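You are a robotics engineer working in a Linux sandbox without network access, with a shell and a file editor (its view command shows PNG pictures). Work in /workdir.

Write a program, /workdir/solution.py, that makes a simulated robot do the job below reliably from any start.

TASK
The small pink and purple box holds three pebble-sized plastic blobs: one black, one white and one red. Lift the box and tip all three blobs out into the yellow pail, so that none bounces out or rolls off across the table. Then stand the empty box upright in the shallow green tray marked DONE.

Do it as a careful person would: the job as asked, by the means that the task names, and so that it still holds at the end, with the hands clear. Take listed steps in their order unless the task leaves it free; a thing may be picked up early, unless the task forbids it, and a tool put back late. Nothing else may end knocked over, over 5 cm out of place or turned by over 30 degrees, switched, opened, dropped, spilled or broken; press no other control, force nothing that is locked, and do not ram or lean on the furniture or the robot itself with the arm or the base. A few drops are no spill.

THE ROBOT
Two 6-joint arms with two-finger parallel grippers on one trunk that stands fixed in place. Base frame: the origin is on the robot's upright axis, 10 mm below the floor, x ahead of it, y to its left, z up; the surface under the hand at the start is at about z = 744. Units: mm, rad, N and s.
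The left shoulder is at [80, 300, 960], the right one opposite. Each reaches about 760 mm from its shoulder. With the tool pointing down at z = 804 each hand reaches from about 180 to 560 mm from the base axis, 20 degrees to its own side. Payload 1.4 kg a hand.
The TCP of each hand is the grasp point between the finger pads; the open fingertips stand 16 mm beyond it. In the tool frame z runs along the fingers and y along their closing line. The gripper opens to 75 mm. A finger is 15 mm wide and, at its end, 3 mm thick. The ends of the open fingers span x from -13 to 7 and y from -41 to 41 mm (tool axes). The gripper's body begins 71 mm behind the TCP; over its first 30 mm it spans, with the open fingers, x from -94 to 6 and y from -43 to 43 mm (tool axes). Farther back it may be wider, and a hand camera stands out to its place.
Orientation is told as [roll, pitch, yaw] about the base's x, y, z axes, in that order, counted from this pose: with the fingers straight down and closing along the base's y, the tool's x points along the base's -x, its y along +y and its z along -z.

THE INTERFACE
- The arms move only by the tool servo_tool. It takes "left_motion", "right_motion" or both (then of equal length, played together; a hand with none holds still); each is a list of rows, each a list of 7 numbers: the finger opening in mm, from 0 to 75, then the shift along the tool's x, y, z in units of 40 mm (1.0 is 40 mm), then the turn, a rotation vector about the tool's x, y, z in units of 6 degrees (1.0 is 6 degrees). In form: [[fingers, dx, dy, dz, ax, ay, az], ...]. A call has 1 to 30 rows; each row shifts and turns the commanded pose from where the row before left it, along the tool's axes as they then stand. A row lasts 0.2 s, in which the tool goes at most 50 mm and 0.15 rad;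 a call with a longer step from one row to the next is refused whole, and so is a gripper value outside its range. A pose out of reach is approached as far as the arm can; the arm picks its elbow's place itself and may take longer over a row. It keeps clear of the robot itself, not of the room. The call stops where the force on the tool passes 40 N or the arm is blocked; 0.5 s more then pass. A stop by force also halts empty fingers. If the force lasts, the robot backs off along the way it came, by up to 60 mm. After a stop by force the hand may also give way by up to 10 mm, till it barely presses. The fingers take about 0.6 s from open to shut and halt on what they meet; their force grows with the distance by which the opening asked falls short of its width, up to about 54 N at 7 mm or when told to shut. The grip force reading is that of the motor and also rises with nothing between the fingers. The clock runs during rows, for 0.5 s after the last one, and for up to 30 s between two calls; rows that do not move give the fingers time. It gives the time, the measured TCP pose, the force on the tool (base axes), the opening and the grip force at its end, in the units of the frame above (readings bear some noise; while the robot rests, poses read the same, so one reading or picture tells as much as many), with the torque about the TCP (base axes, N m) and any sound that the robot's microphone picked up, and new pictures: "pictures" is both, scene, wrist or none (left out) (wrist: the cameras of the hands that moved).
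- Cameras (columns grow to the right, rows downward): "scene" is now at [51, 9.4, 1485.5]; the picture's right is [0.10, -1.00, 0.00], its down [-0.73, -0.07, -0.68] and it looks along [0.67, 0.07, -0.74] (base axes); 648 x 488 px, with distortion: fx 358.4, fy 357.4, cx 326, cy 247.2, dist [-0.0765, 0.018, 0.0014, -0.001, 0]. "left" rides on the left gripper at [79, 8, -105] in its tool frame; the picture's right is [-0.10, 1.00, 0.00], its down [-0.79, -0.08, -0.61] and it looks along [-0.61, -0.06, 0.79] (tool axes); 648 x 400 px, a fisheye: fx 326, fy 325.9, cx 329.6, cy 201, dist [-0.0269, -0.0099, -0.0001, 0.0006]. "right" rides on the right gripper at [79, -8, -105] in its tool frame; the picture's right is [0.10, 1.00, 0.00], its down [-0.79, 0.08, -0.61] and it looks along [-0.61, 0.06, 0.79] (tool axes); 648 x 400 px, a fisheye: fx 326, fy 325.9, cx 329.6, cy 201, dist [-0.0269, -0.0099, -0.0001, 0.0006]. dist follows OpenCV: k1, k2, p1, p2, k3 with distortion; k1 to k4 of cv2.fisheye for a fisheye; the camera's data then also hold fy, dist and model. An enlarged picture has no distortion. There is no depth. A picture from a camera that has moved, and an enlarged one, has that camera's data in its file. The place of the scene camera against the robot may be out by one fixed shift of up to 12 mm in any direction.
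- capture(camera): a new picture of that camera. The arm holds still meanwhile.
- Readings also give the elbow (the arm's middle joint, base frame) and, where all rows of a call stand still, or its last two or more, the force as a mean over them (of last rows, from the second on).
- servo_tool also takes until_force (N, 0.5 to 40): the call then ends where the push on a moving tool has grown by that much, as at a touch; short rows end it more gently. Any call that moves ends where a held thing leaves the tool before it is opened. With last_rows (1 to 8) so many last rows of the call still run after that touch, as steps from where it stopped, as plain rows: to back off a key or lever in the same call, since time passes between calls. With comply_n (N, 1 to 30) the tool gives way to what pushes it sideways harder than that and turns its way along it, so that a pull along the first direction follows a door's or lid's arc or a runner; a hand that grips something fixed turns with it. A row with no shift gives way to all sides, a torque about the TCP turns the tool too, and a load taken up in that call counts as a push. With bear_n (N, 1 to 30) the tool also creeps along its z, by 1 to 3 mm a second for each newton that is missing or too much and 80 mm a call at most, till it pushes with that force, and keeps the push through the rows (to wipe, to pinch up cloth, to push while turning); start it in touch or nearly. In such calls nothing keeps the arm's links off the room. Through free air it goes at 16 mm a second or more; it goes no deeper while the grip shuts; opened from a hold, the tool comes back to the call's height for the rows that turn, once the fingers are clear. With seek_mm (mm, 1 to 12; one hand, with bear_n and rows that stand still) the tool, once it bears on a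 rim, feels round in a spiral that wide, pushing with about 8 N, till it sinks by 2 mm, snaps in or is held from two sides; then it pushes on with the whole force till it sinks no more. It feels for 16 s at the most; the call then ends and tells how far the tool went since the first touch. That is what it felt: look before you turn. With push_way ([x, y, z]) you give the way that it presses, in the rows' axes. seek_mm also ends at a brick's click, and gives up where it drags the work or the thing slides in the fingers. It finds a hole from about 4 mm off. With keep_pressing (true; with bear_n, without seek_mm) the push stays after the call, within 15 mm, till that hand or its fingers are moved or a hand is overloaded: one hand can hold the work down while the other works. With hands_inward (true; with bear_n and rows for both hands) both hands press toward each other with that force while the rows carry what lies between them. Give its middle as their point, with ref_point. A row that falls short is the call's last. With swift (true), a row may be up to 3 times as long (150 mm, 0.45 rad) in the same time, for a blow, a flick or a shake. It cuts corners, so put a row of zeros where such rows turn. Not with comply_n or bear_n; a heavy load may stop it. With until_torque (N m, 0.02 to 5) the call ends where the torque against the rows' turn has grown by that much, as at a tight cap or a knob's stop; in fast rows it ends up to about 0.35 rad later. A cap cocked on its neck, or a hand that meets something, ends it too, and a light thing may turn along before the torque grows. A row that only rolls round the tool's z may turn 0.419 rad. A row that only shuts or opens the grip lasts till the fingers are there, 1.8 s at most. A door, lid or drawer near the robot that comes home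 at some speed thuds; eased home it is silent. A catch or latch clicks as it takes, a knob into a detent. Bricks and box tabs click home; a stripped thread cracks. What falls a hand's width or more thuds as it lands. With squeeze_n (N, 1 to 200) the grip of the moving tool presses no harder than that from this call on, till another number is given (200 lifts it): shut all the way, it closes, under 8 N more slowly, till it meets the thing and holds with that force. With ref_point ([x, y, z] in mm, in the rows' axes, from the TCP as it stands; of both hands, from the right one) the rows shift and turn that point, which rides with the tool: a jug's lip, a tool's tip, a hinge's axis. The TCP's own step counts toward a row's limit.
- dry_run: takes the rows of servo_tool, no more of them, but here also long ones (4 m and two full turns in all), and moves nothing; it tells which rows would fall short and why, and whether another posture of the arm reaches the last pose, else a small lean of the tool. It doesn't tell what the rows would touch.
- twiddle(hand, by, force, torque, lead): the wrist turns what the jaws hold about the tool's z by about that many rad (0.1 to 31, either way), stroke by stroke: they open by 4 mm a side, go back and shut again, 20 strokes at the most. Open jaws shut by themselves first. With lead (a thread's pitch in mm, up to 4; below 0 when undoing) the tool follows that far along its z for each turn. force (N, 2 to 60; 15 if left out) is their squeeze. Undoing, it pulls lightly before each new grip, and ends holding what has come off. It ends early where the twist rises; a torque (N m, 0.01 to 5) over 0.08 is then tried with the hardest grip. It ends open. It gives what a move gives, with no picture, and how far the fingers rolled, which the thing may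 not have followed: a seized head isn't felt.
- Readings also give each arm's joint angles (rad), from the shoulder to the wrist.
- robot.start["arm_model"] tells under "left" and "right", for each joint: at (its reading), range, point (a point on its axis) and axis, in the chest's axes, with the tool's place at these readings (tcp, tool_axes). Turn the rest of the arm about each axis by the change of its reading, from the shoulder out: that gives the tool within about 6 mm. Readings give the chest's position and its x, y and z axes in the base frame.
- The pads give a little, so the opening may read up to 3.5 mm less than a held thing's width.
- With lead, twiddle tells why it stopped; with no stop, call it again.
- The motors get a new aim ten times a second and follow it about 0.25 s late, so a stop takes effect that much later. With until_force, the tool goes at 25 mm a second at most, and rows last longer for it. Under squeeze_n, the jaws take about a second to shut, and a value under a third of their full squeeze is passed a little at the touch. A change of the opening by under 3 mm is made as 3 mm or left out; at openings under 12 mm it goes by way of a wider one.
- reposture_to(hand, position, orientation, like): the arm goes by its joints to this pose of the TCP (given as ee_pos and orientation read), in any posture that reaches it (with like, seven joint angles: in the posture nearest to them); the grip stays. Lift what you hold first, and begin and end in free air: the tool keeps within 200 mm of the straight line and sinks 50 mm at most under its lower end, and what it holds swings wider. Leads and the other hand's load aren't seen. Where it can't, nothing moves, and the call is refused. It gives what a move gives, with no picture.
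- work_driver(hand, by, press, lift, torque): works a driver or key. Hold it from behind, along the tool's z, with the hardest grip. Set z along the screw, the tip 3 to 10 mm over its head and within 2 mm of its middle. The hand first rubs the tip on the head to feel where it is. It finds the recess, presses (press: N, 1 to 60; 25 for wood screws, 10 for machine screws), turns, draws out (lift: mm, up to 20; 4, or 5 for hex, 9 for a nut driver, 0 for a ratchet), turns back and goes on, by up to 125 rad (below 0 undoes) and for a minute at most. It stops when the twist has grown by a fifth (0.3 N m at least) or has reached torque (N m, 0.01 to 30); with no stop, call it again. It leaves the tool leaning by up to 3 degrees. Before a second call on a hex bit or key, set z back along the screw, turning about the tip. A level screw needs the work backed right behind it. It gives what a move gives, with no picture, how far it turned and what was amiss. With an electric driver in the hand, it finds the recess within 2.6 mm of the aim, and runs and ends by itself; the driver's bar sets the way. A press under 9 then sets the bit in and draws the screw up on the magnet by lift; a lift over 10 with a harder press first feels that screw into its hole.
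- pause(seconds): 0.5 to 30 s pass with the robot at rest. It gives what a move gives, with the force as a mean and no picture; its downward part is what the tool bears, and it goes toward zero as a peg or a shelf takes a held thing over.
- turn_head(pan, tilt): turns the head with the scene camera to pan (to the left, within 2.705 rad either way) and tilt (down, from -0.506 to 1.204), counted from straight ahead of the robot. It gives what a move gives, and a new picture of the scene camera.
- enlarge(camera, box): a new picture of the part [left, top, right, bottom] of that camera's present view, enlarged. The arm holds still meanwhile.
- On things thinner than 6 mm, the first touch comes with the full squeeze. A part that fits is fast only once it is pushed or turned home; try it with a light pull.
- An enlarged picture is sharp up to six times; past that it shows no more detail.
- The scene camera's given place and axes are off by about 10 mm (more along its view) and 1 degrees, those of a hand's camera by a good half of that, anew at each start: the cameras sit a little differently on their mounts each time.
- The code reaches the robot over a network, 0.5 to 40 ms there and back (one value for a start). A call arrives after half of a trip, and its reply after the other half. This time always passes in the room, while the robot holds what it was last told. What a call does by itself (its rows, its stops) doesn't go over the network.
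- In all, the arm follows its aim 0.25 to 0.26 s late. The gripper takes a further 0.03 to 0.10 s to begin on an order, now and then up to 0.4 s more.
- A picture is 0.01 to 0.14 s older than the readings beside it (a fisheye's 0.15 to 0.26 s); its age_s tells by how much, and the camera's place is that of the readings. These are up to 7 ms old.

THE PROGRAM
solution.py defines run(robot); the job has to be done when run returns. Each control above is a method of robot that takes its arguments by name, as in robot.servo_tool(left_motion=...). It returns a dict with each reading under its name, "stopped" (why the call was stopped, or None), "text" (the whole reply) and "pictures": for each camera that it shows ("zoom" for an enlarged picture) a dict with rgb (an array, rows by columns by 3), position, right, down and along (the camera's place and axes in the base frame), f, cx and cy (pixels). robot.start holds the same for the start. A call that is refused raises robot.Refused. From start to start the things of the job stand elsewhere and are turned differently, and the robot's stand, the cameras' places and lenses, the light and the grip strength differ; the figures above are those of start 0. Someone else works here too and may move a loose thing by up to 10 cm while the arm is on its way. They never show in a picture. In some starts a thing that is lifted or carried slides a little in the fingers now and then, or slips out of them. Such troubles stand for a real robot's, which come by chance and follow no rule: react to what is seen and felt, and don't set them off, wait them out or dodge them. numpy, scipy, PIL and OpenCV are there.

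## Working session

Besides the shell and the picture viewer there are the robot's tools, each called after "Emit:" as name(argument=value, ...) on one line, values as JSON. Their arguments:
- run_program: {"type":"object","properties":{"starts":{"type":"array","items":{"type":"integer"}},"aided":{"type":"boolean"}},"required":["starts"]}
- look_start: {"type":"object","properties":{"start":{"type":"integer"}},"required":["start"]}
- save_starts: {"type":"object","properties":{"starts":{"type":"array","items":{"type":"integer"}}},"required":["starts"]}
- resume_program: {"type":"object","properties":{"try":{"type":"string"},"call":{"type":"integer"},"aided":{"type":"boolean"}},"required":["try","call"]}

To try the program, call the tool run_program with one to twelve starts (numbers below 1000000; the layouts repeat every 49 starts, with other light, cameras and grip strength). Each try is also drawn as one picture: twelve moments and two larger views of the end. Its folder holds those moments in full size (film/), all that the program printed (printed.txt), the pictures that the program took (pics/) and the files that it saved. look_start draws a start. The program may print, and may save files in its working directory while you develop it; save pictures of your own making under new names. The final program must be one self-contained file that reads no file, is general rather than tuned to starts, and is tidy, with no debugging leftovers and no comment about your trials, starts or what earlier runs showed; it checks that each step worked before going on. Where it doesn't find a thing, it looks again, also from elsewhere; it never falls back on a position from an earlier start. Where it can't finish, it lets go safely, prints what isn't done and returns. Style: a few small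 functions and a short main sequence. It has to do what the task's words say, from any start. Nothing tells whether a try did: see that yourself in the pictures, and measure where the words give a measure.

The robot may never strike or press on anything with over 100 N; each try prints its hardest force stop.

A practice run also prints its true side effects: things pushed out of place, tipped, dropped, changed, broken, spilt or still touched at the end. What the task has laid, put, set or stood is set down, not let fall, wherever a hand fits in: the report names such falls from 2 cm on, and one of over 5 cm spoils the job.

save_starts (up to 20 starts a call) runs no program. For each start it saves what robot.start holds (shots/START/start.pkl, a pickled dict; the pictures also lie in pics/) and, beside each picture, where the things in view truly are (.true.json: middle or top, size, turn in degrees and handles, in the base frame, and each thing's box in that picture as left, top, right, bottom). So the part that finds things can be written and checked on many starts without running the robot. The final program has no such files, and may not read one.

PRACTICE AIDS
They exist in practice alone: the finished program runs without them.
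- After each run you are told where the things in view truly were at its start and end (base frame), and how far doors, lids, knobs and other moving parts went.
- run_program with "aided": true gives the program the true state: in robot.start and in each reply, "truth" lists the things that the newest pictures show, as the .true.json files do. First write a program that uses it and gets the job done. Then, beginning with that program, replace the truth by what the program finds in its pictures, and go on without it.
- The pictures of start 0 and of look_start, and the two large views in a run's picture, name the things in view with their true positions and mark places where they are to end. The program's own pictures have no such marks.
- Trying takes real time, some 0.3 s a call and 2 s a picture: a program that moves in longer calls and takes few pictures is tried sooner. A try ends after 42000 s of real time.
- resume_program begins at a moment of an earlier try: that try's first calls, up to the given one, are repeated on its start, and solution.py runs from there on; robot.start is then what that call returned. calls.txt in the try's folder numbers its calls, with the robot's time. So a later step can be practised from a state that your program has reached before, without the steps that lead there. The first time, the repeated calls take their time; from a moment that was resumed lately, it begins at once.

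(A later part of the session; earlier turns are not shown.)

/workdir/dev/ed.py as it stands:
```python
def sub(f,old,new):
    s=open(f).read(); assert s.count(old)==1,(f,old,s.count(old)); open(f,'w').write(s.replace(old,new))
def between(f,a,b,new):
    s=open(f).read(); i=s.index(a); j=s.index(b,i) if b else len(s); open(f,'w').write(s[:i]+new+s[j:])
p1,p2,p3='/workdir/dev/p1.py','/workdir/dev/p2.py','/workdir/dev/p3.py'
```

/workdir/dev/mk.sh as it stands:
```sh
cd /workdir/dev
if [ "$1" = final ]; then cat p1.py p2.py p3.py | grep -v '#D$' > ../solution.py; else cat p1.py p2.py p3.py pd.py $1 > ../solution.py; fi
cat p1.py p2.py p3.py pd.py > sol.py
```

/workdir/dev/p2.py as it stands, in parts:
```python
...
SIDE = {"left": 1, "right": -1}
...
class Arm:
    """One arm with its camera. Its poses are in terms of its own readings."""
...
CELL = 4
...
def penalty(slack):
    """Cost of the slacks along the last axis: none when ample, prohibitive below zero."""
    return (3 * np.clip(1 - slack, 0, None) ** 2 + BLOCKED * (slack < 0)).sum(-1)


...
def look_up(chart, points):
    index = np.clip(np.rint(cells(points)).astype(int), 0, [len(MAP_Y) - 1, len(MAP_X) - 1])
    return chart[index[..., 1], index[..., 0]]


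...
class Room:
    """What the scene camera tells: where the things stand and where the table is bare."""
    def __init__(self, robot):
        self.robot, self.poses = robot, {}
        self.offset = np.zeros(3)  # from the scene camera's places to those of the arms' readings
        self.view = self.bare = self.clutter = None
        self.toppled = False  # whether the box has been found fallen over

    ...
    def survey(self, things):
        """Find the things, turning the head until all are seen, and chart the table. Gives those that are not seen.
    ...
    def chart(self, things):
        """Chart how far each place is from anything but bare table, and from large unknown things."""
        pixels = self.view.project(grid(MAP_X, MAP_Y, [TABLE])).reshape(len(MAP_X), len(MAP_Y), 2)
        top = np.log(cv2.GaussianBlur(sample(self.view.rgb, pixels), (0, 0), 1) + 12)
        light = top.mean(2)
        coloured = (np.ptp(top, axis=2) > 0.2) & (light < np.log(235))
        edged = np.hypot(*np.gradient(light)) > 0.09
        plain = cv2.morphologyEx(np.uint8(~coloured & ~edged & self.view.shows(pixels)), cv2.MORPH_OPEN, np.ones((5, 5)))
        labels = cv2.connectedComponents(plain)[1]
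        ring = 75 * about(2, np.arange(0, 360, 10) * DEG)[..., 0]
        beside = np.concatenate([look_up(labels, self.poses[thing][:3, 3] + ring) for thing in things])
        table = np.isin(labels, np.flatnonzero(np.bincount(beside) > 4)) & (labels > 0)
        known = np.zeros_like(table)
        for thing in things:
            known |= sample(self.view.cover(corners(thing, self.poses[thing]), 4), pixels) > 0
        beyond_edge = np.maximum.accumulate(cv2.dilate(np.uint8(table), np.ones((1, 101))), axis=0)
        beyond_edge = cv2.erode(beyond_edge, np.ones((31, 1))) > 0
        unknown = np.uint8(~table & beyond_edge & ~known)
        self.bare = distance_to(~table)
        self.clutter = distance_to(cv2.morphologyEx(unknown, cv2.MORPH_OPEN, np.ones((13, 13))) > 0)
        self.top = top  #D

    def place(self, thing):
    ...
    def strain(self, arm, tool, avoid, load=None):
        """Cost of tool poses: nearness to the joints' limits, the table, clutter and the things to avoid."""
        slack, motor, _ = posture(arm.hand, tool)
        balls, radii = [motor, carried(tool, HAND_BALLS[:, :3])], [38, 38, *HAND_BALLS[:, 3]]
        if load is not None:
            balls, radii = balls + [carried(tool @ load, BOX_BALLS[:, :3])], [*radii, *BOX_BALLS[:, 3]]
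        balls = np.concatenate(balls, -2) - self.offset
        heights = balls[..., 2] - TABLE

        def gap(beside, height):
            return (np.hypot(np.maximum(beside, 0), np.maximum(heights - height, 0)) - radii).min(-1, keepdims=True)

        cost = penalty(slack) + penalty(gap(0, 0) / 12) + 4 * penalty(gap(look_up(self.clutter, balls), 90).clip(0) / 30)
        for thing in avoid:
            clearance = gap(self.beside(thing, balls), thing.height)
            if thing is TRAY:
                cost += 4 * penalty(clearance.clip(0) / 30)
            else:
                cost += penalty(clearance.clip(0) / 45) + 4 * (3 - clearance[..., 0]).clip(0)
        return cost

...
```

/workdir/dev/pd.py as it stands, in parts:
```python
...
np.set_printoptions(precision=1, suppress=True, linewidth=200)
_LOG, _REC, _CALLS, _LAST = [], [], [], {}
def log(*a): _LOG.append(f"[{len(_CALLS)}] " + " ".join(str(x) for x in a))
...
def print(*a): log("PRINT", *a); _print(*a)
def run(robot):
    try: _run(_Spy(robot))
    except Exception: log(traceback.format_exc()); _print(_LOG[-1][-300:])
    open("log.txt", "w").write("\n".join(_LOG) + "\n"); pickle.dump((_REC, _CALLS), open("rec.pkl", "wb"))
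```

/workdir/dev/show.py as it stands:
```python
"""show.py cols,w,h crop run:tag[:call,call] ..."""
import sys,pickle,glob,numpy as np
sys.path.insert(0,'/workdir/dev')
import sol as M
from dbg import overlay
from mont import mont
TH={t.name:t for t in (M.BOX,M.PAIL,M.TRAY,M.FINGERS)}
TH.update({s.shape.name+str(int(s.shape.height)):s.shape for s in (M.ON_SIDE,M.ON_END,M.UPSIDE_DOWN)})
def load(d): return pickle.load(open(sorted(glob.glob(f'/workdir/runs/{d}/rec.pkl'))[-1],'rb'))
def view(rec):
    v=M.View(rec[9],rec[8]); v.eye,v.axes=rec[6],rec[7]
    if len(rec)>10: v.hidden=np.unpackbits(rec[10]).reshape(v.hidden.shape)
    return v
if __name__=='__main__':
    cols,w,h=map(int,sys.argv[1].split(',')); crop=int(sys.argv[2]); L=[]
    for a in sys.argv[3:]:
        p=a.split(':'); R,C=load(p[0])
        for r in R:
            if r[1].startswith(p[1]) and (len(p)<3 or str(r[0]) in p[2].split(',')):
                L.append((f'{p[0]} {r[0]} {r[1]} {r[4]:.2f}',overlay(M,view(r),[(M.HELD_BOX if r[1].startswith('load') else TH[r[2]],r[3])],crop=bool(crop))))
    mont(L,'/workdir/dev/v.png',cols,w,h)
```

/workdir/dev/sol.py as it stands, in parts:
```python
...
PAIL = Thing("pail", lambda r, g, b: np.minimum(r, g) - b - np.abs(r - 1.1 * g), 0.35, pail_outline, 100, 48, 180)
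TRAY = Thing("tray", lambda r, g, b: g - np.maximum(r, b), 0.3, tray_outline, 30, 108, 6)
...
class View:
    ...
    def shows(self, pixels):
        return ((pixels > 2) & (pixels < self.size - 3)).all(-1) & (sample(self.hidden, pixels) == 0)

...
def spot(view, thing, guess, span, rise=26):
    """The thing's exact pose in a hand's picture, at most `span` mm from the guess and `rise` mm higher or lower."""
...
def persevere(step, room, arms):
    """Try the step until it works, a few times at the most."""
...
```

View /workdir/dev/v.png

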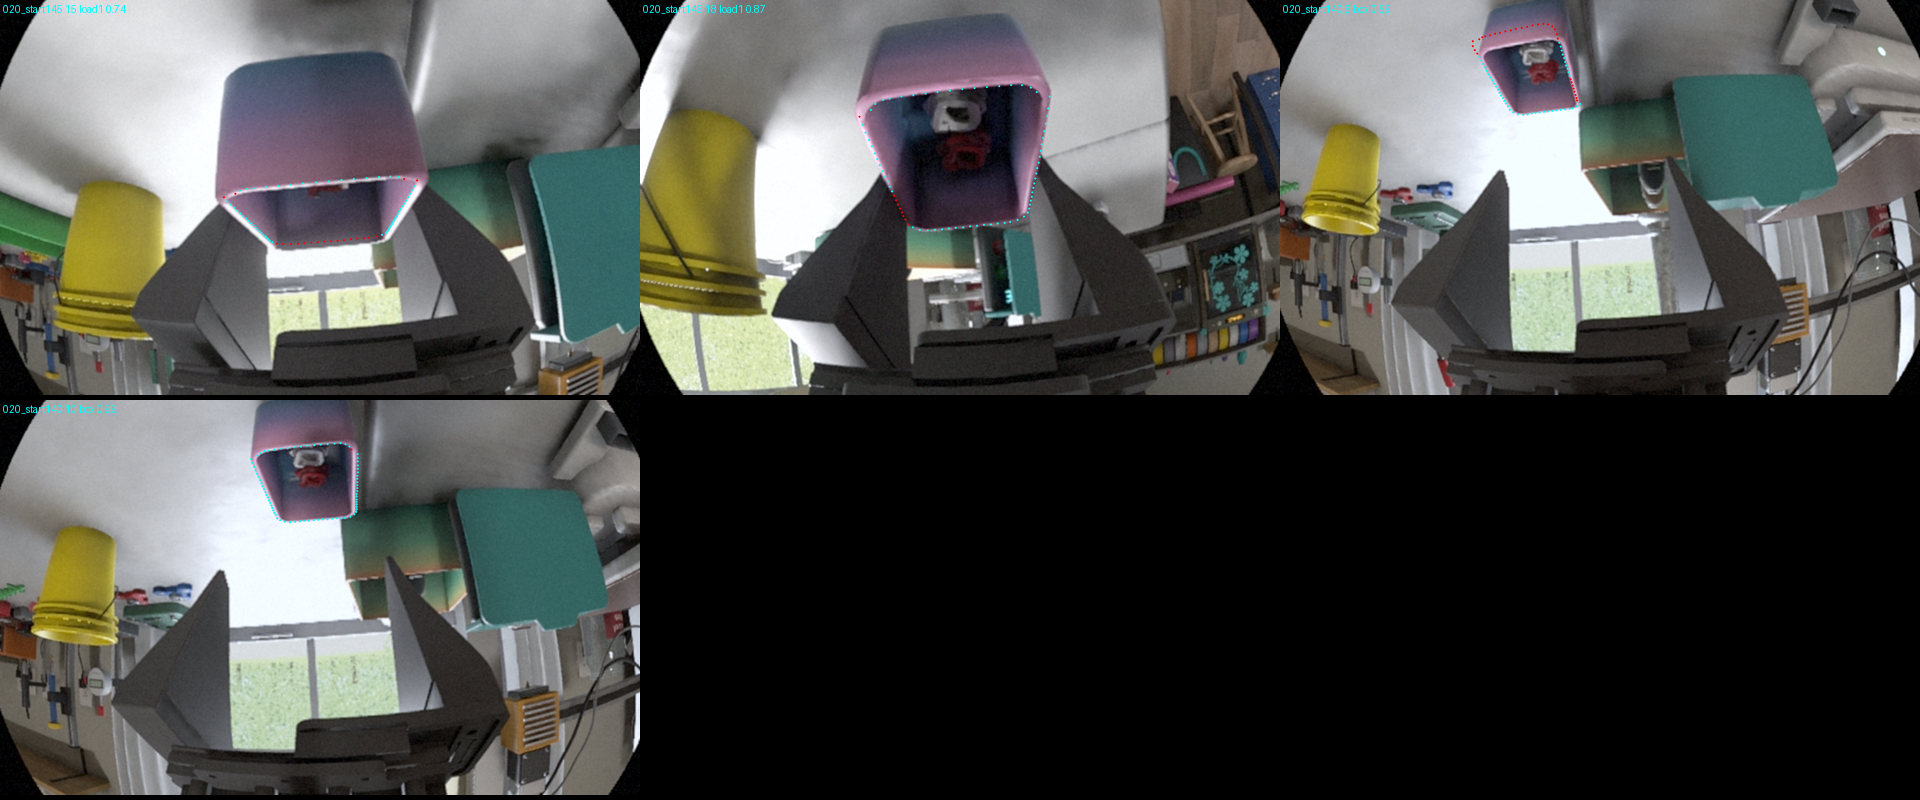

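```bash
cd /workdir/dev; python - <<'E'
from ed import *
sub(p2,'''        self.view = self.bare = self.clutter = None
''','''        self.view = self.bare = self.bare_at_first = self.clutter = None
''')
sub(p2,'''        plain = cv2.morphologyEx(np.uint8(~coloured & ~edged & self.view.shows(pixels)), cv2.MORPH_OPEN, np.ones((5, 5)))
        labels = cv2.connectedComponents(plain)[1]
''','''        plain = np.uint8(~coloured & ~edged & self.view.shows(pixels))
        labels = cv2.connectedComponents(cv2.morphologyEx(plain, cv2.MORPH_OPEN, np.ones((5, 5))))[1]
''')
sub(p2,'''        self.top = top  #D
''','''        if self.bare_at_first is None:
            self.bare_at_first = self.bare
        _TOPS.append((top, self.bare, known))  #D

    def shows_strays(self):
        """Look whether a small thing lies by itself where the table was bare at first."""
        self.survey((PAIL, TRAY))
        count, labels = cv2.connectedComponents(np.uint8(self.bare == 0))
        spots = (self.bare_at_first[labels == label] for label in range(1, count))
        return any(200 < len(spot) * CELL ** 2 < 5000 and spot.min() > 8 for spot in spots)
''')
sub(p2,'''        cost = penalty(slack) + penalty(gap(0, 0) / 12) + 4 * penalty(gap(look_up(self.clutter, balls), 90).clip(0) / 30)
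''','''        cost = penalty(slack) + penalty(gap(0, 0) / 12)
        cost += 4 * penalty(gap(look_up(self.clutter, balls), 90).clip(0) / 30)
''')
s=open(p3).read(); i=s.index('def run(robot):')
open(p3,'w').write(s[:i]+'''def run(robot):
    room, arms = Room(robot), [Arm(robot, hand) for hand in SIDE]
    emptied = persevere(empty_box, room, arms)
    if room.toppled:
        print("Not sure: the box fell over before it was seen empty, so blobs may lie outside the pail.")
    if not emptied:
        print("Not done: the blobs are not all in the pail, and the box is not in the tray.")
    elif not persevere(stow_box, room, arms):
        print("Not done: the box is not standing in the tray.")
    persevere(let_go, room, arms)
    with suppress(Setback):
        if room.shows_strays():
            print("Not sure: something small has come to lie on the table; a blob may be outside the pail.")
''')
sub('pd.py','_LOG, _REC, _CALLS, _LAST = [], [], [], {}','_LOG, _REC, _CALLS, _LAST, _TOPS = [], [], [], {}, []')
sub('pd.py','pickle.dump((_REC, _CALLS), open("rec.pkl", "wb"))','pickle.dump((_REC, _CALLS), open("rec.pkl", "wb")); pickle.dump(_TOPS, open("tops.pkl", "wb"))')
E
sh mk.sh; python -c "import sol"
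```

```text
(no output)
```

Emit:
run_program(starts=[197,301,312,323,334,345,356,367], aided=true)

```text
start 197: the program ran to its end; ended at 194 s after 108 calls; force stops 0; side effects: none; picture: runs/021_start197/film.png
truly, at the start (base frame, mm): small printed box middle [476.0, 208.0, 747.0], turned -5.0 degrees; small pail middle [618.0, 102.0, 778.0], turned 154.0 degrees; purge blob middle [476.0, 207.0, 739.0], turned -95.0 degrees; purge blob middle [499.0, 206.0, 739.0], turned -95.0 degrees; purge blob middle [455.0, 209.0, 739.0], turned -95.0 degrees; print tray middle [500.0, -240.0, 743.0], turned 56.0 degrees; open printer console cover middle [506.0, 344.0, 814.0], turned to -0.0 degrees (shut 0.0, open 150.0); open printer start button middle [525.0, 315.0, 800.0], slid to -0.0 (shut 0.0, open 3.0); open printer file dial middle [518.0, 360.0, 786.0], turned to 0.0 degrees (shut 0.0, open 120.0); open printer stop button middle [525.0, 315.0, 773.0], slid to -0.0 (shut 0.0, open 3.0); green flexi lizard fourth link middle [574.0, -327.0, 732.0], turned to 0.0 degrees (shut 0.0, open 28.0); green flexi lizard fifth link middle [576.0, -306.0, 731.0], turned to -0.0 degrees (shut 0.0, open 28.0); green flexi lizard third link middle [572.0, -348.0, 732.0], turned to -0.0 degrees (shut 0.0, open 28.0); green flexi lizard second link middle [571.0, -368.0, 733.0], turned to -0.0 degrees (shut 0.0, open 28.0); green flexi lizard first link middle [569.0, -389.0, 733.0], turned to 0.0 degrees (shut 0.0, open 28.0); flexi lizard middle [567.0, -418.0, 736.0], turned -95.0 degrees
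truly, at the end (base frame, mm): small printed box middle [495.0, -248.0, 751.0], turned 56.0 degrees; small pail middle [618.0, 102.0, 778.0], turned 154.0 degrees; print tray middle [500.0, -240.0, 743.0], turned 56.0 degrees; open printer console cover middle [506.0, 344.0, 814.0], turned to -0.0 degrees (shut 0.0, open 150.0); open printer stop button middle [525.0, 315.0, 773.0], slid to -0.0 (shut 0.0, open 3.0); flexi lizard middle [567.0, -418.0, 736.0], turned -95.0 degrees; green flexi lizard first link middle [569.0, -389.0, 733.0], turned to 0.0 degrees (shut 0.0, open 28.0); green flexi lizard second link middle [571.0, -368.0, 733.0], turned to -0.0 degrees (shut 0.0, open 28.0); green flexi lizard third link middle [572.0, -348.0, 732.0], turned to -0.0 degrees (shut 0.0, open 28.0); build plate middle [590.0, 553.0, 827.0], turned -91.0 degrees; green flexi lizard fourth link middle [574.0, -327.0, 732.0], turned to 0.0 degrees (shut 0.0, open 28.0); open printer bed middle [597.0, 553.0, 812.0], slid to -0.0 (shut 0.0, open 160.0); green flexi lizard fifth link middle [576.0, -306.0, 731.0], turned to -0.0 degrees (shut 0.0, open 28.0); open printer print head middle [668.0, 404.0, 958.0], slid to 148.0 (shut 0.0, open 150.0); print tray middle [574.0, -572.0, 743.0], turned -95.0 degrees; doll shoe middle [635.0, 278.0, 764.0], turned -95.0 degrees
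truly, parts that move: open printer console cover turns from 0 (shut) to 150 (open) degrees: -0 at the start, -0 to -0 on the way, -0 at the end; open printer start button slides from 0 (shut) to 3 (open) mm: -0 at the start, -0 to -0 on the way, -0 at the end; open printer file dial turns from 0 (shut) to 120 (open) degrees: 0 at the start, 0 to 0 on the way, 0 at the end; open printer stop button slides from 0 (shut) to 3 (open) mm: -0 at the start, -0 to -0 on the way, -0 at the end; green flexi lizard fourth link turns from 0 (shut) to 28 (open) degrees: 0 at the start, 0 to 0 on the way, 0 at the end; green flexi lizard fifth link turns from 0 (shut) to 28 (open) degrees: -0 at the start, -0 to -0 on the way, -0 at the end; green flexi lizard third link turns from 0 (shut) to 28 (open) degrees: -0 at the start, -0 to -0 on the way, -0 at the end; green flexi lizard second link turns from 0 (shut) to 28 (open) degrees: -0 at the start, -0 to -0 on the way, -0 at the end

start 301: the program ran to its end; ended at 188 s after 102 calls; force stops 0; side effects: none; picture: runs/021_start301/film.png
truly, at the start (base frame, mm): small printed box middle [421.0, 367.0, 760.0], turned 7.0 degrees; small pail middle [721.0, 305.0, 791.0], turned -44.0 degrees; purge blob middle [421.0, 367.0, 752.0], turned -83.0 degrees; purge blob middle [444.0, 369.0, 752.0], turned -83.0 degrees; purge blob middle [400.0, 364.0, 752.0], turned -83.0 degrees; print tray middle [400.0, -32.0, 756.0], turned -52.0 degrees; open printer start button middle [448.0, 482.0, 813.0], slid to -0.0 (shut 0.0, open 3.0); open printer stop button middle [448.0, 482.0, 786.0], slid to -0.0 (shut 0.0, open 3.0); open printer console cover middle [423.0, 507.0, 827.0], turned to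 -0.0 degrees (shut 0.0, open 150.0); doll shoe middle [563.0, 468.0, 777.0], turned -83.0 degrees; flexi lizard middle [633.0, -229.0, 749.0], turned -83.0 degrees; printed tray middle [592.0, 474.0, 772.0], turned -77.0 degrees; green flexi lizard first link middle [630.0, -200.0, 746.0], turned to 0.0 degrees (shut 0.0, open 28.0); green flexi lizard second link middle [627.0, -179.0, 746.0], turned to -0.0 degrees (shut 0.0, open 28.0); green flexi lizard third link middle [625.0, -158.0, 745.0], turned to -0.0 degrees (shut 0.0, open 28.0); doll shoe middle [621.0, 481.0, 777.0], turned -83.0 degrees
truly, at the end (base frame, mm): small printed box middle [404.0, -34.0, 764.0], turned 128.0 degrees; small pail middle [720.0, 305.0, 791.0], turned -44.0 degrees; print tray middle [400.0, -32.0, 756.0], turned -52.0 degrees; open printer console cover middle [423.0, 507.0, 827.0], turned to -0.0 degrees (shut 0.0, open 150.0); doll shoe middle [563.0, 468.0, 777.0], turned -83.0 degrees; open printer print head middle [571.0, 597.0, 971.0], slid to 148.0 (shut 0.0, open 150.0); printed tray middle [592.0, 474.0, 772.0], turned -77.0 degrees; build plate middle [465.0, 728.0, 840.0], turned -79.0 degrees; doll shoe middle [621.0, 481.0, 777.0], turned -83.0 degrees; open printer bed middle [472.0, 729.0, 825.0], slid to -0.0 (shut 0.0, open 160.0)
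truly, parts that move: open printer start button slides from 0 (shut) to 3 (open) mm: -0 at the start, -0 to -0 on the way, -0 at the end; open printer stop button slides from 0 (shut) to 3 (open) mm: -0 at the start, -0 to -0 on the way, -0 at the end; open printer console cover turns from 0 (shut) to 150 (open) degrees: -0 at the start, -0 to -0 on the way, -0 at the end; green flexi lizard first link turns from 0 (shut) to 28 (open) degrees: 0 at the start, 0 to 0 on the way, 0 at the end; green flexi lizard second link turns from 0 (shut) to 28 (open) degrees: -0 at the start, -0 to -0 on the way, -0 at the end; green flexi lizard third link turns from 0 (shut) to 28 (open) degrees: -0 at the start, -0 to -0 on the way, -0 at the end; green flexi lizard fourth link turns from 0 (shut) to 28 (open) degrees: 0 at the start, 0 to 0 on the way, 0 at the end; green flexi lizard fifth link turns from 0 (shut) to 28 (open) degrees: -0 at the start, -0 to -0 on the way, -0 at the end

start 312: the program ran to its end; ended at 263 s after 122 calls; force stops 0; side effects: shoe box tipped; blob on the floor; picture: runs/021_start312/film.png
truly, at the start (base frame, mm): small printed box middle [450.0, 345.0, 753.0], turned 2.0 degrees; small pail middle [607.0, 114.0, 784.0], turned -22.0 degrees; purge blob middle [450.0, 345.0, 745.0], turned -88.0 degrees; purge blob middle [473.0, 346.0, 745.0], turned -88.0 degrees; purge blob middle [429.0, 344.0, 745.0], turned -88.0 degrees; print tray middle [468.0, -148.0, 749.0], turned 49.0 degrees; open printer console cover middle [463.0, 484.0, 821.0], turned to -0.0 degrees (shut 0.0, open 150.0); flexi lizard middle [614.0, -266.0, 742.0], turned -88.0 degrees; green flexi lizard first link middle [613.0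, -237.0, 739.0], turned to 0.0 degrees (shut 0.0, open 28.0); doll shoe middle [599.0, 434.0, 770.0], turned -88.0 degrees; green flexi lizard second link middle [612.0, -216.0, 739.0], turned to -0.0 degrees (shut 0.0, open 28.0); green flexi lizard third link middle [611.0, -195.0, 738.0], turned to -0.0 degrees (shut 0.0, open 28.0); green flexi lizard fourth link middle [610.0, -174.0, 738.0], turned to 0.0 degrees (shut 0.0, open 28.0); green flexi lizard fifth link middle [610.0, -153.0, 737.0], turned to -0.0 degrees (shut 0.0, open 28.0); printed tray middle [629.0, 438.0, 765.0], turned -82.0 degrees; small pail wire handle middle [597.0, 90.0, 790.0], turned to -0.0 degrees (shut 0.0, open 138.0)
truly, at the end (base frame, mm): small printed box middle [603.0, 266.0, 759.0], turned 3.0 degrees; small pail middle [611.0, 113.0, 784.0], turned -23.0 degrees; purge blob middle [345.0, 215.0, 741.0], turned 13.0 degrees; purge blob middle [412.0, 108.0, 741.0], turned -29.0 degrees; purge blob middle [212.0, 511.0, 6.0], turned 11.0 degrees; print tray middle [468.0, -148.0, 749.0], turned 49.0 degrees; open printer console cover middle [463.0, 484.0, 821.0], turned to -0.0 degrees (shut 0.0, open 150.0); doll shoe middle [599.0, 434.0, 770.0], turned -88.0 degrees; open printer print head middle [618.0, 562.0, 964.0], slid to 148.0 (shut 0.0, open 150.0); build plate middle [523.0, 701.0, 833.0], turned -84.0 degrees; printed tray middle [629.0, 438.0, 765.0], turned -82.0 degrees; open printer bed middle [530.0, 702.0, 818.0], slid to -0.0 (shut 0.0, open 160.0); print tray middle [640.0, -418.0, 749.0], turned -88.0 degrees; flexi lizard middle [614.0, -266.0, 742.0], turned -88.0 degrees; doll shoe middle [659.0, 443.0, 770.0], turned -88.0 degrees; green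 flexi lizard first link middle [613.0, -237.0, 739.0], turned to 0.0 degrees (shut 0.0, open 28.0)
truly, parts that move: open printer console cover turns from 0 (shut) to 150 (open) degrees: -0 at the start, -0 to -0 on the way, -0 at the end; green flexi lizard first link turns from 0 (shut) to 28 (open) degrees: 0 at the start, 0 to 0 on the way, 0 at the end; green flexi lizard second link turns from 0 (shut) to 28 (open) degrees: -0 at the start, -0 to -0 on the way, -0 at the end; green flexi lizard third link turns from 0 (shut) to 28 (open) degrees: -0 at the start, -0 to -0 on the way, -0 at the end; green flexi lizard fourth link turns from 0 (shut) to 28 (open) degrees: 0 at the start, 0 to 0 on the way, 0 at the end; green flexi lizard fifth link turns from 0 (shut) to 28 (open) degrees: -0 at the start, -0 to -0 on the way, -0 at the end; small pail wire handle turns from 0 (shut) to 138 (open) degrees: -0 at the start, -0 to -0 on the way, -0 at the end; open printer print head slides from 0 (shut) to 150 (open) mm: 148 at the start, 148 to 148 on the way, 148 at the end
Setback: the box slipped out of the fingers
Setback: cannot make out the box
Setback: cannot make out the box
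Setback: cannot make out the box
Setback: cannot make out the box
Setback: cannot make out the box
Setback: cannot make out the box
Not sure: the box fell over before it was seen empty, so blobs may lie outside the pail.
Not done: the blobs are not all in the pail, and the box is not in the tray.
Not sure: something small has come to lie on the table; a blob may be outside the pail.

start 323: the program ran to its end; ended at 263 s after 147 calls; force stops 0; side effects: none; picture: runs/021_start323/film.png
truly, at the start (base frame, mm): small printed box middle [536.0, 253.0, 756.0], turned 0.0 degrees; small pail middle [670.0, 130.0, 787.0], turned -79.0 degrees; purge blob middle [536.0, 252.0, 748.0], turned -90.0 degrees; purge blob middle [559.0, 252.0, 748.0], turned -90.0 degrees; print tray middle [480.0, -187.0, 752.0], turned -11.0 degrees; open printer console cover middle [556.0, 391.0, 824.0], turned to -0.0 degrees (shut 0.0, open 150.0); open printer start button middle [577.0, 363.0, 809.0], slid to -0.0 (shut 0.0, open 3.0); open printer stop button middle [577.0, 363.0, 782.0], slid to -0.0 (shut 0.0, open 3.0); green flexi lizard second link middle [673.0, -315.0, 742.0], turned to -0.0 degrees (shut 0.0, open 28.0); green flexi lizard third link middle [673.0, -294.0, 742.0], turned to -0.0 degrees (shut 0.0, open 28.0); green flexi lizard first link middle [673.0, -336.0, 743.0], turned to 0.0 degrees (shut 0.0, open 28.0); green flexi lizard fourth link middle [673.0, -273.0, 741.0], turned to 0.0 degrees (shut 0.0, open 28.0); small pail wire handle middle [644.0, 125.0, 793.0], turned to -0.0 degrees (shut 0.0, open 138.0); green flexi lizard fifth link middle [674.0, -252.0, 741.0], turned to -0.0 degrees (shut 0.0, open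 28.0); flexi lizard middle [673.0, -365.0, 746.0], turned -90.0 degrees; doll shoe middle [689.0, 335.0, 773.0], turned -90.0 degrees
truly, at the end (base frame, mm): small printed box middle [479.0, -188.0, 760.0], turned 168.0 degrees; small pail middle [670.0, 130.0, 787.0], turned -79.0 degrees; print tray middle [480.0, -187.0, 752.0], turned -11.0 degrees; open printer console cover middle [556.0, 391.0, 824.0], turned to -0.0 degrees (shut 0.0, open 150.0); build plate middle [625.0, 605.0, 836.0], turned -86.0 degrees
truly, parts that move: open printer console cover turns from 0 (shut) to 150 (open) degrees: -0 at the start, -0 to -0 on the way, -0 at the end; open printer start button slides from 0 (shut) to 3 (open) mm: -0 at the start, -0 to -0 on the way, -0 at the end; open printer stop button slides from 0 (shut) to 3 (open) mm: -0 at the start, -0 to -0 on the way, -0 at the end; green flexi lizard second link turns from 0 (shut) to 28 (open) degrees: -0 at the start, -0 to -0 on the way, -0 at the end; green flexi lizard third link turns from 0 (shut) to 28 (open) degrees: -0 at the start, -0 to -0 on the way, -0 at the end; green flexi lizard first link turns from 0 (shut) to 28 (open) degrees: 0 at the start, 0 to 0 on the way, 0 at the end; green flexi lizard fourth link turns from 0 (shut) to 28 (open) degrees: 0 at the start, 0 to 0 on the way, 0 at the end; small pail wire handle turns from 0 (shut) to 138 (open) degrees: -0 at the start, -0 to -0 on the way, -0 at the end
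Setback: the box slipped out of the fingers
Setback: the box is not where it was

start 334: the program ran to its end; ended at 195 s after 103 calls; force stops 0; side effects: none; picture: runs/021_start334/film.png
truly, at the start (base frame, mm): small printed box middle [487.0, 248.0, 756.0], turned 1.0 degrees; small pail middle [598.0, 164.0, 787.0], turned 24.0 degrees; purge blob middle [487.0, 247.0, 748.0], turned -89.0 degrees; purge blob middle [510.0, 248.0, 748.0], turned -89.0 degrees; purge blob middle [466.0, 247.0, 748.0], turned -89.0 degrees; print tray middle [423.0, -204.0, 752.0], turned -151.0 degrees; open printer console cover middle [503.0, 387.0, 824.0], turned to -0.0 degrees (shut 0.0, open 150.0); open printer start button middle [525.0, 360.0, 809.0], slid to -0.0 (shut 0.0, open 3.0); open printer stop button middle [525.0, 360.0, 782.0], slid to -0.0 (shut 0.0, open 3.0); doll shoe middle [638.0, 334.0, 773.0], turned -89.0 degrees; small pail wire handle middle [609.0, 140.0, 793.0], turned to -0.0 degrees (shut 0.0, open 138.0); green flexi lizard third link middle [639.0, -295.0, 742.0], turned to -0.0 degrees (shut 0.0, open 28.0); green flexi lizard second link middle [640.0, -316.0, 742.0], turned to -0.0 degrees (shut 0.0, open 28.0); green flexi lizard fourth link middle [639.0, -274.0, 741.0], turned to 0.0 degrees (shut 0.0, open 28.0); green flexi lizard first link middle [640.0, -337.0, 743.0], turned to 0.0 degrees (shut 0.0, open 28.0); green flexi lizard fifth link middle [639.0, -253.0, 741.0], turned to -0.0 degrees (shut 0.0, open 28.0)
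truly, at the end (base frame, mm): small printed box middle [430.0, -204.0, 760.0], turned -151.0 degrees; small pail middle [598.0, 164.0, 787.0], turned 24.0 degrees; print tray middle [423.0, -204.0, 752.0], turned -151.0 degrees; open printer console cover middle [503.0, 387.0, 824.0], turned to -0.0 degrees (shut 0.0, open 150.0); build plate middle [566.0, 602.0, 836.0], turned -85.0 degrees; open printer bed middle [573.0, 603.0, 821.0], slid to -0.0 (shut 0.0, open 160.0); open printer print head middle [659.0, 462.0, 968.0], slid to 148.0 (shut 0.0, open 150.0); doll shoe middle [638.0, 334.0, 773.0], turned -89.0 degrees; flexi lizard middle [641.0, -366.0, 746.0], turned -89.0 degrees; green flexi lizard first link middle [640.0, -337.0, 743.0], turned to 0.0 degrees (shut 0.0, open 28.0); green flexi lizard second link middle [640.0, -316.0, 742.0], turned to -0.0 degrees (shut 0.0, open 28.0); green flexi lizard third link middle [639.0, -295.0, 742.0], turned to -0.0 degrees (shut 0.0, open 28.0)
truly, parts that move: open printer console cover turns from 0 (shut) to 150 (open) degrees: -0 at the start, -0 to -0 on the way, -0 at the end; open printer start button slides from 0 (shut) to 3 (open) mm: -0 at the start, -0 to -0 on the way, -0 at the end; open printer stop button slides from 0 (shut) to 3 (open) mm: -0 at the start, -0 to -0 on the way, -0 at the end; small pail wire handle turns from 0 (shut) to 138 (open) degrees: -0 at the start, -0 to -0 on the way, -0 at the end; green flexi lizard third link turns from 0 (shut) to 28 (open) degrees: -0 at the start, -0 to -0 on the way, -0 at the end; green flexi lizard second link turns from 0 (shut) to 28 (open) degrees: -0 at the start, -0 to -0 on the way, -0 at the end; green flexi lizard fourth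 link turns from 0 (shut) to 28 (open) degrees: 0 at the start, 0 to 0 on the way, 0 at the end; green flexi lizard first link turns from 0 (shut) to 28 (open) degrees: 0 at the start, 0 to 0 on the way, 0 at the end
Setback: the box is not where it was

start 345: the program ran to its end; ended at 208 s after 109 calls; force stops 0; side effects: none; picture: runs/021_start345/film.png
truly, at the start (base frame, mm): small printed box middle [498.0, 275.0, 761.0], turned -6.0 degrees; small pail middle [601.0, 143.0, 792.0], turned -124.0 degrees; purge blob middle [498.0, 274.0, 753.0], turned -96.0 degrees; purge blob middle [521.0, 272.0, 753.0], turned -96.0 degrees; purge blob middle [477.0, 276.0, 753.0], turned -96.0 degrees; print tray middle [372.0, -241.0, 757.0], turned -86.0 degrees; open printer console cover middle [531.0, 411.0, 829.0], turned to -0.0 degrees (shut 0.0, open 150.0); open printer stop button middle [549.0, 381.0, 787.0], slid to -0.0 (shut 0.0, open 3.0); green flexi lizard first link middle [579.0, -324.0, 747.0], turned to 0.0 degrees (shut 0.0, open 28.0); green flexi lizard second link middle [582.0, -303.0, 747.0], turned to -0.0 degrees (shut 0.0, open 28.0); flexi lizard middle [577.0, -353.0, 750.0], turned -96.0 degrees; green flexi lizard third link middle [584.0, -282.0, 746.0], turned to -0.0 degrees (shut 0.0, open 28.0); green flexi lizard fourth link middle [586.0, -262.0, 746.0], turned to 0.0 degrees (shut 0.0, open 28.0); small pail wire handle middle [579.0, 158.0, 798.0], turned to -0.0 degrees (shut 0.0, open 138.0); green flexi lizard fifth link middle [588.0, -241.0, 745.0], turned to -0.0 degrees (shut 0.0, open 28.0); doll shoe middle [658.0, 342.0, 778.0], turned -96.0 degrees
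truly, at the end (base frame, mm): small printed box middle [373.0, -252.0, 765.0], turned -85.0 degrees; small pail middle [601.0, 143.0, 792.0], turned -124.0 degrees; print tray middle [372.0, -241.0, 757.0], turned -86.0 degrees; open printer console cover middle [531.0, 411.0, 829.0], turned to -0.0 degrees (shut 0.0, open 150.0); open printer start button middle [549.0, 381.0, 814.0], slid to -0.0 (shut 0.0, open 3.0); open printer file dial middle [543.0, 426.0, 800.0], turned to 0.0 degrees (shut 0.0, open 120.0); open printer stop button middle [549.0, 381.0, 787.0], slid to -0.0 (shut 0.0, open 3.0); flexi lizard middle [577.0, -353.0, 750.0], turned -96.0 degrees; green flexi lizard first link middle [579.0, -324.0, 747.0], turned to 0.0 degrees (shut 0.0, open 28.0); green flexi lizard second link middle [582.0, -303.0, 747.0], turned to -0.0 degrees (shut 0.0, open 28.0); print tray middle [582.0, -507.0, 757.0], turned -96.0 degrees; green flexi lizard third link middle [584.0, -282.0, 746.0], turned to -0.0 degrees (shut 0.0, open 28.0); green flexi lizard fourth link middle [586.0, -262.0, 746.0], turned to 0.0 degrees (shut 0.0, open 28.0); green flexi lizard fifth link middle [588.0, -241.0, 745.0], turned to -0.0 degrees (shut 0.0, open 28.0); small pail wire handle middle [579.0, 157.0, 798.0], turned to -0.0 degrees (shut 0.0, open 138.0); doll shoe middle [658.0, 342.0, 778.0], turned -96.0 degrees
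truly, parts that move: open printer console cover turns from 0 (shut) to 150 (open) degrees: -0 at the start, -0 to -0 on the way, -0 at the end; open printer stop button slides from 0 (shut) to 3 (open) mm: -0 at the start, -0 to -0 on the way, -0 at the end; green flexi lizard first link turns from 0 (shut) to 28 (open) degrees: 0 at the start, 0 to 0 on the way, 0 at the end; green flexi lizard second link turns from 0 (shut) to 28 (open) degrees: -0 at the start, -0 to -0 on the way, -0 at the end; green flexi lizard third link turns from 0 (shut) to 28 (open) degrees: -0 at the start, -0 to -0 on the way, -0 at the end; green flexi lizard fourth link turns from 0 (shut) to 28 (open) degrees: 0 at the start, 0 to 0 on the way, 0 at the end; small pail wire handle turns from 0 (shut) to 138 (open) degrees: -0 at the start, -0 to -0 on the way, -0 at the end; green flexi lizard fifth link turns from 0 (shut) to 28 (open) degrees: -0 at the start, -0 to -0 on the way, -0 at the end

start 356: the program ran to its end; ended at 270 s after 143 calls; force stops 0; side effects: none; picture: runs/021_start356/film.png
truly, at the start (base frame, mm): small printed box middle [482.0, 328.0, 761.0], turned 1.0 degrees; small pail middle [622.0, 111.0, 793.0], turned 26.0 degrees; purge blob middle [482.0, 327.0, 753.0], turned -89.0 degrees; purge blob middle [505.0, 328.0, 753.0], turned -89.0 degrees; purge blob middle [461.0, 327.0, 753.0], turned -89.0 degrees; print tray middle [558.0, -100.0, 757.0], turned 82.0 degrees; open printer start button middle [520.0, 439.0, 814.0], slid to -0.0 (shut 0.0, open 3.0); open printer console cover middle [498.0, 467.0, 829.0], turned to -0.0 degrees (shut 0.0, open 150.0); open printer stop button middle [520.0, 439.0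, 787.0], slid to -0.0 (shut 0.0, open 3.0); flexi lizard middle [632.0, -287.0, 751.0], turned -89.0 degrees; green flexi lizard first link middle [632.0, -258.0, 748.0], turned to 0.0 degrees (shut 0.0, open 28.0); green flexi lizard second link middle [631.0, -237.0, 747.0], turned to -0.0 degrees (shut 0.0, open 28.0); green flexi lizard third link middle [631.0, -216.0, 747.0], turned to -0.0 degrees (shut 0.0, open 28.0); doll shoe middle [633.0, 413.0, 778.0], turned -89.0 degrees; green flexi lizard fourth link middle [631.0, -195.0, 746.0], turned to 0.0 degrees (shut 0.0, open 28.0); green flexi lizard fifth link middle [630.0, -174.0, 746.0], turned to -0.0 degrees (shut 0.0, open 28.0)
truly, at the end (base frame, mm): small printed box middle [555.0, -117.0, 765.0], turned 82.0 degrees; small pail middle [623.0, 112.0, 793.0], turned 25.0 degrees; print tray middle [558.0, -100.0, 757.0], turned 82.0 degrees; open printer console cover middle [498.0, 467.0, 829.0], turned to -0.0 degrees (shut 0.0, open 150.0); open printer start button middle [520.0, 439.0, 814.0], slid to -0.0 (shut 0.0, open 3.0); open printer stop button middle [520.0, 439.0, 787.0], slid to -0.0 (shut 0.0, open 3.0); doll shoe middle [633.0, 413.0, 778.0], turned -89.0 degrees; open printer print head middle [654.0, 541.0, 973.0], slid to 148.0 (shut 0.0, open 150.0); build plate middle [562.0, 682.0, 841.0], turned -85.0 degrees; open printer bed middle [569.0, 683.0, 827.0], slid to -0.0 (shut 0.0, open 160.0); flexi lizard middle [632.0, -287.0, 751.0], turned -89.0 degrees; print tray middle [655.0, -439.0, 757.0], turned -89.0 degrees; printed tray middle [662.0, 417.0, 773.0], turned -83.0 degrees
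truly, parts that move: open printer start button slides from 0 (shut) to 3 (open) mm: -0 at the start, -0 to -0 on the way, -0 at the end; open printer console cover turns from 0 (shut) to 150 (open) degrees: -0 at the start, -0 to -0 on the way, -0 at the end; open printer stop button slides from 0 (shut) to 3 (open) mm: -0 at the start, -0 to -0 on the way, -0 at the end; green flexi lizard first link turns from 0 (shut) to 28 (open) degrees: 0 at the start, 0 to 0 on the way, 0 at the end; green flexi lizard second link turns from 0 (shut) to 28 (open) degrees: -0 at the start, -0 to -0 on the way, -0 at the end; green flexi lizard third link turns from 0 (shut) to 28 (open) degrees: -0 at the start, -0 to -0 on the way, -0 at the end; green flexi lizard fourth link turns from 0 (shut) to 28 (open) degrees: 0 at the start, 0 to 0 on the way, 0 at the end; green flexi lizard fifth link turns from 0 (shut) to 28 (open) degrees: -0 at the start, -0 to -0 on the way, -0 at the end
Setback: the box is not where it was

start 367: the program ran to its end; ended at 211 s after 112 calls; force stops 0; side effects: none; picture: runs/021_start367/film.png
truly, at the start (base frame, mm): small printed box middle [526.0, 275.0, 749.0], turned 1.0 degrees; small pail middle [582.0, 182.0, 780.0], turned -13.0 degrees; purge blob middle [526.0, 274.0, 741.0], turned -89.0 degrees; purge blob middle [549.0, 275.0, 741.0], turned -89.0 degrees; purge blob middle [505.0, 274.0, 741.0], turned -89.0 degrees; print tray middle [473.0, -164.0, 745.0], turned -19.0 degrees; open printer console cover middle [543.0, 413.0, 817.0], turned to -0.0 degrees (shut 0.0, open 150.0); open printer stop button middle [565.0, 386.0, 775.0], slid to -0.0 (shut 0.0, open 3.0); small pail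 wire handle middle [576.0, 157.0, 786.0], turned to -0.0 degrees (shut 0.0, open 138.0); doll shoe middle [678.0, 359.0, 766.0], turned -89.0 degrees; green flexi lizard first link middle [672.0, -312.0, 736.0], turned to 0.0 degrees (shut 0.0, open 28.0); green flexi lizard second link middle [672.0, -291.0, 735.0], turned to -0.0 degrees (shut 0.0, open 28.0); green flexi lizard third link middle [672.0, -270.0, 735.0], turned to -0.0 degrees (shut 0.0, open 28.0); flexi lizard middle [673.0, -341.0, 739.0], turned -89.0 degrees; green flexi lizard fourth link middle [672.0, -249.0, 734.0], turned to 0.0 degrees (shut 0.0, open 28.0); green flexi lizard fifth link middle [672.0, -228.0, 734.0], turned to -0.0 degrees (shut 0.0, open 28.0)
truly, at the end (base frame, mm): small printed box middle [471.0, -162.0, 753.0], turned 161.0 degrees; small pail middle [590.0, 174.0, 780.0], turned -14.0 degrees; print tray middle [473.0, -164.0, 745.0], turned -19.0 degrees; open printer console cover middle [543.0, 413.0, 817.0], turned to -0.0 degrees (shut 0.0, open 150.0); build plate middle [609.0, 628.0, 829.0], turned -85.0 degrees; small pail wire handle middle [584.0, 148.0, 786.0], turned to -0.0 degrees (shut 0.0, open 138.0); open printer bed middle [616.0, 629.0, 814.0], slid to -0.0 (shut 0.0, open 160.0)
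truly, parts that move: open printer console cover turns from 0 (shut) to 150 (open) degrees: -0 at the start, -0 to -0 on the way, -0 at the end; open printer stop button slides from 0 (shut) to 3 (open) mm: -0 at the start, -0 to -0 on the way, -0 at the end; small pail wire handle turns from 0 (shut) to 138 (open) degrees: -0 at the start, -0 to -0 on the way, -0 at the end; green flexi lizard first link turns from 0 (shut) to 28 (open) degrees: 0 at the start, 0 to 0 on the way, 0 at the end; green flexi lizard second link turns from 0 (shut) to 28 (open) degrees: -0 at the start, -0 to -0 on the way, -0 at the end; green flexi lizard third link turns from 0 (shut) to 28 (open) degrees: -0 at the start, -0 to -0 on the way, -0 at the end; green flexi lizard fourth link turns from 0 (shut) to 28 (open) degrees: 0 at the start, 0 to 0 on the way, 0 at the end; green flexi lizard fifth link turns from 0 (shut) to 28 (open) degrees: -0 at the start, -0 to -0 on the way, -0 at the end
Setback: the box slipped out of the fingers
```

```bash
cd /workdir; cut -c1-170 runs/021_start312/log.txt | grep -v "ways\|mount" | head -80; cat dev/calls.py dev/slips.py
```

```text
[3] scene box [465.2 355.9 779.4] fit=0.89 
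[3] scene pail [626.7 122.2 831.7] fit=1.00 
[3] scene tray [ 483.6 -142.7  763.2] fit=0.84 
[4] take left 20 0.2 direct 341.5 relay 1.5
[4] route left 0.0 0.0 0.0 0.5 0.7 0.0
[6] box box [447.7 348.2 767.7] fit=0.86 d=[-22.4 -11.2  -5.3] r=[ 0.3  1.7 -4.8]
[7] reconciled left [-22.  -11.2  -5.3]
[8] take left 20 0.2 direct 344.2 relay 1.5
[8] route left 0.0 0.0 0.0 0.5 0.7 0.0
[10] box box [448.7 346.5 768.3] fit=0.84 d=[ 0.8 -1.6  0.5] r=[-0.   1.6 -4.3]
[13] box box [449.6 346.  767.6] fit=0.88 d=[ 0.9 -0.5 -0.7] r=[0.5 0.1 0. ]
[17] load0 box [446.  344.6 790.3] fit=0.12 d=[0. 0. 0.] r=[0. 0. 0.]
[17] load1 box [447.6 345.1 769.6] fit=0.78 d=[  1.7   0.5 -20.7] r=[-0.1 -0.6 -0.5]
[17] load taken
[20] touch [6.7 1.  0.2] [4.0, 0.4, 3.0]
[24] take left 20 0.5 direct 343.0 relay 1.8
[24] route left 0.0 0.0 0.0 0.5 0.7 0.0
[26] box box [454.6 349.8 768.2] fit=0.84 d=[0.2 1.5 0.6] r=[ 1.5  1.6 -3.6]
[28] box box [455.4 349.3 767.8] fit=0.79 d=[ 0.8 -0.6 -0.4] r=[ 0.6  0.9 -0.2]
[32] load0 box [448.4 348.3 784.5] fit=0.26 d=[0. 0. 0.] r=[0. 0. 0.]
[32] load1 box [453.3 349.  787.9] fit=0.79 d=[4.9 0.8 3.5] r=[-0.2 -0.1 -0.7]
[32] load taken
[33] route left 0.0 0.0 0.0 0.5 0.7 0.0
[35] load0 box [481.1 215.7 802.5] fit=0.20 d=[0. 0. 0.] r=[0. 0. 0.]
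[35] load1 box [483.  217.2 792.4] fit=0.95 d=[  1.9   1.6 -10.1] r=[ 2.5 -1.2 -0.2]
[35] load taken
[38] touch [-2.7 -0.7  0.9] [-2.6, 1.7, -0.6]
[42] scene box [457.1 211.9 806.5] fit=0.46 d=[-42.9 -13.1  33.5] r=[  0.    0.  -91.1]
[42] take left -30 0.9 direct 0.9 relay 1.1
[42] route left -60.0 0.0 0.0 0.5 0.2 0.0
[45] box box [478.9 210.3 769.4] fit=1.00 d=[ 0.2 -3.4  1.6] r=[0.4 1.2 1. ]
[48] box box [480.1 209.3 768. ] fit=0.99 d=[ 1.2 -1.  -1.4] r=[ 0.4  0.5 -0.2]
[52] load0 box [480.7 209.9 790.5] fit=0.76 d=[0. 0. 0.] r=[0. 0. 0.]
[52] load1 box [481.2 209.2 789.1] fit=0.84 d=[ 0.5 -0.7 -1.4] r=[ 0.9 -0.2  0.1]
[53] scene pail [644.6 125.1 811. ] fit=0.34 d=[ 20.9   3.5 -24. ] r=[  0.   0. -12.]
[53] route left -120.0 60.0 0.0 0.5 0.2 0.2
[54] STOPPED stopped in row 30 (left hand): the held thing left the tool; the commanded pose is now the measured one
[54] HEARD thud, thud
[54] PRINT Setback: the box slipped out of the fingers
[58] scene box [474.2 216.5 772.4] fit=0.47 d=[-25.8  -8.5  -0.6] r=[   0.     0.  -100.5]
[59] scene box [467.9 217.2 773.2] fit=0.43 d=[-32.1  -7.8   0.2] r=[   0.    -0.  -100.7]
[60] scene box [477.  212.4 773.2] fit=0.50 d=[-23.  -12.6   0.2] r=[   0.    -0.  -100.9]
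[61] scene box [475.8 215.8 772.4] fit=0.49 d=[-24.2  -9.2  -0.6] r=[  0.   -0.  -99.9]
[61] guess fallen box [508.3 240.5 754.9] fit=0.88 
[61] route left 0.0 0.0 0.0 0.5 0.7 0.0
[63] examine box [491.2 202.  741.8] fit=0.34 
[63] examine fallen box [471.8 221.1 778.8] fit=0.85 
[63] fades 50.0 [np.float32(0.41166353), np.float32(-0.41565362)]
[63] turns [('l', 50, 6.6), ('l', 15, 6.0), ('l', -5, 8.0)]
[63] route left 0.0 0.0 0.0 0.5 0.7 0.0
[65] fallen box fallen box [471.4 222.3 779.5] fit=0.93 d=[-0.4  1.2  0.7] r=[-0.6 -1.4  0.2]
[67] fallen box fallen box [471.2 222.7 778.8] fit=0.93 d=[-0.3  0.3 -0.7] r=[ 0.  -0.7  0. ]
[70] leave 0.3057614325293636
[70] route left 0.0 0.0 0.0 0.5 0.7 0.0
[72] load0 box [601.3 249.2 790.4] fit=0.08 d=[0. 0. 0.] r=[0. 0. 0.]
[72] load1 box [600.1 248.8 790.2] fit=0.12 d=[-1.2 -0.4 -0.1] r=[-0.2 -0.   0.8]
[75] touch [ 4.1 -0.9 23.4] [-9.0, 0.9, 1.5]
[80] scene box [ 710.6 -262.4  748. ] fit=0.32 d=[  90.6 -528.4  -12. ] r=[-79.4 -50.4  50.4]
[81] scene box [589.3 246.3 772. ] fit=0.32 d=[-30.7 -19.7  12. ] r=[-88.7 -17.9  17.9]
[82] scene box [ 708.  -252.   748.4] fit=0.30 d=[  88.  -518.   -11.6] r=[-89.6   9.8  -9.8]
[83] scene box [ 680.5 -238.6  773.5] fit=0.29 d=[  60.5 -504.6   13.5] r=[-89.3  13.1 -13.1]
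[83] guess fallen box [649.5 287.  755. ] fit=0.75 
[83] route left 0.0 0.0 0.0 0.5 0.7 0.0
[85] examine box [597.9 238.7 765.5] fit=0.30 
[85] examine fallen box [606.9 269.7 774.5] fit=0.84 
[85] fades 50.0 [np.float32(0.26536763), np.float32(-0.27714142)]
[85] PRINT Setback: cannot make out the box
[87] scene box [ 686.6 -254.5  772.5] fit=0.26 d=[  52.6 -534.2   -0.5] r=[-0.  -0.  60.4]
[88] scene box [585.6 245.2 773.7] fit=0.30 d=[-48.3 -34.6   0.7] r=[-0.  -0.  14.3]
[89] scene box [ 844.  -411.4  752.4] fit=0.32 d=[ 210.1 -691.1  -20.6] r=[ 0.   0.  54.7]
[90] scene box [597.  246.  774.9] fit=0.34 d=[-36.9 -33.7   1.9] r=[-0.  -0.  10.4]
[90] guess fallen box [649.4 287.5 754.4] fit=0.75 
[90] route left 0.0 0.0 0.0 0.5 0.7 0.0
[92] examine box [581.5 277.5 793.9] fit=0.36 
[92] examine fallen box [607.6 269.5 774.7] fit=0.83 
[92] fades 50.0 [np.float32(0.2455267), np.float32(-0.2547086)]
[92] PRINT Setback: cannot make out the box
[94] scene box [ 687.1 -255.3  772.8] fit=0.29 d=[  53.8 -535.2   -0.2] r=[-0.   0.  61.5]
[95] scene box [588.7 240.  802. ] fit=0.28 d=[-44.6 -40.   29. ] r=[  0.    0.  -17.6]
[96] scene box [622.5 254.4 747.6] fit=0.25 d=[-10.8 -25.5 -25.4] r=[-0.  -0.  11.1]
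import pickle,sys,numpy as np,glob
np.set_printoptions(precision=1,suppress=True,linewidth=200)
d=sys.argv[1]; lo=int(sys.argv[2]) if len(sys.argv)>2 else 0; hi=int(sys.argv[3]) if len(sys.argv)>3 else 999
R,C=pickle.load(open(glob.glob(f'/workdir/runs/{d}/rec.pkl')[0],'rb'))
for i,(n,k,r) in enumerate(C,1):
    if not lo<=i<=hi: continue
    h='left' if 'left_motion' in k else 'right' if 'right_motion' in k else None
    if not h: print(i,n); continue
    m=np.array(k[h+'_motion'])
    tb=[t for t in r.get('truth',[]) if t['name']=='small printed box']
    print(i,h[0],len(m),'f',int(m[0,0]),np.array(r[h+'_ee_pos']),np.degrees(r[h+'_orientation']),'F',np.array(r[h+'_force']),'o',r[h+'_opening'],r[h+'_grasp_force'],(r['stopped'] or '')[11:17],r.get('heard') or '',tb[0]['centre'] if tb else '')
import sys,glob,re; sys.path.insert(0,'/workdir/dev')
import numpy as np, sol as M
from show import load
from fric import pose
for p in sys.argv[1:]:
  for d in sorted(glob.glob(f'/workdir/runs/{p}*')):
    d=d.split('/')[-1]; R,C=load(d); C=[c for c in C if 'left_opening' in c[2]]
    for i,(n,k,r) in enumerate(C):
        if r['stopped'] and 'left the tool' in r['stopped']:
            h='left' if 'left_motion' in k else 'right'; j=i
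            while C[j][2][h+'_opening']<55 or j==i: j-=1
            g=C[j+1][2]; row=int(re.search(r'row (\d+)',r['stopped'])[1]); m=np.array(k[h+'_motion'])
            B=lambda r:[t for t in r.get('truth',[]) if t['name']=='small printed box']
            b=next((B(c[2])[0] for c in C[i:] if B(c[2])),None)
            nth=sum(1 for a,c in zip(C[:j+1],C[1:j+2]) for q in('left','right') if a[2][q+'_opening']>55>c[2][q+'_opening'])
            print(d,h[0],'grip#',nth,'row',row,'t since grip',round(r['time_s']-g['time_s'],1),'moved',(pose(r,h)-pose(g,h))[:3,3].round(),'steps',(40*np.linalg.norm(m[:row,1:4],axis=1)).round(),'tilt',b and b['tilt'],r.get('heard'))
```

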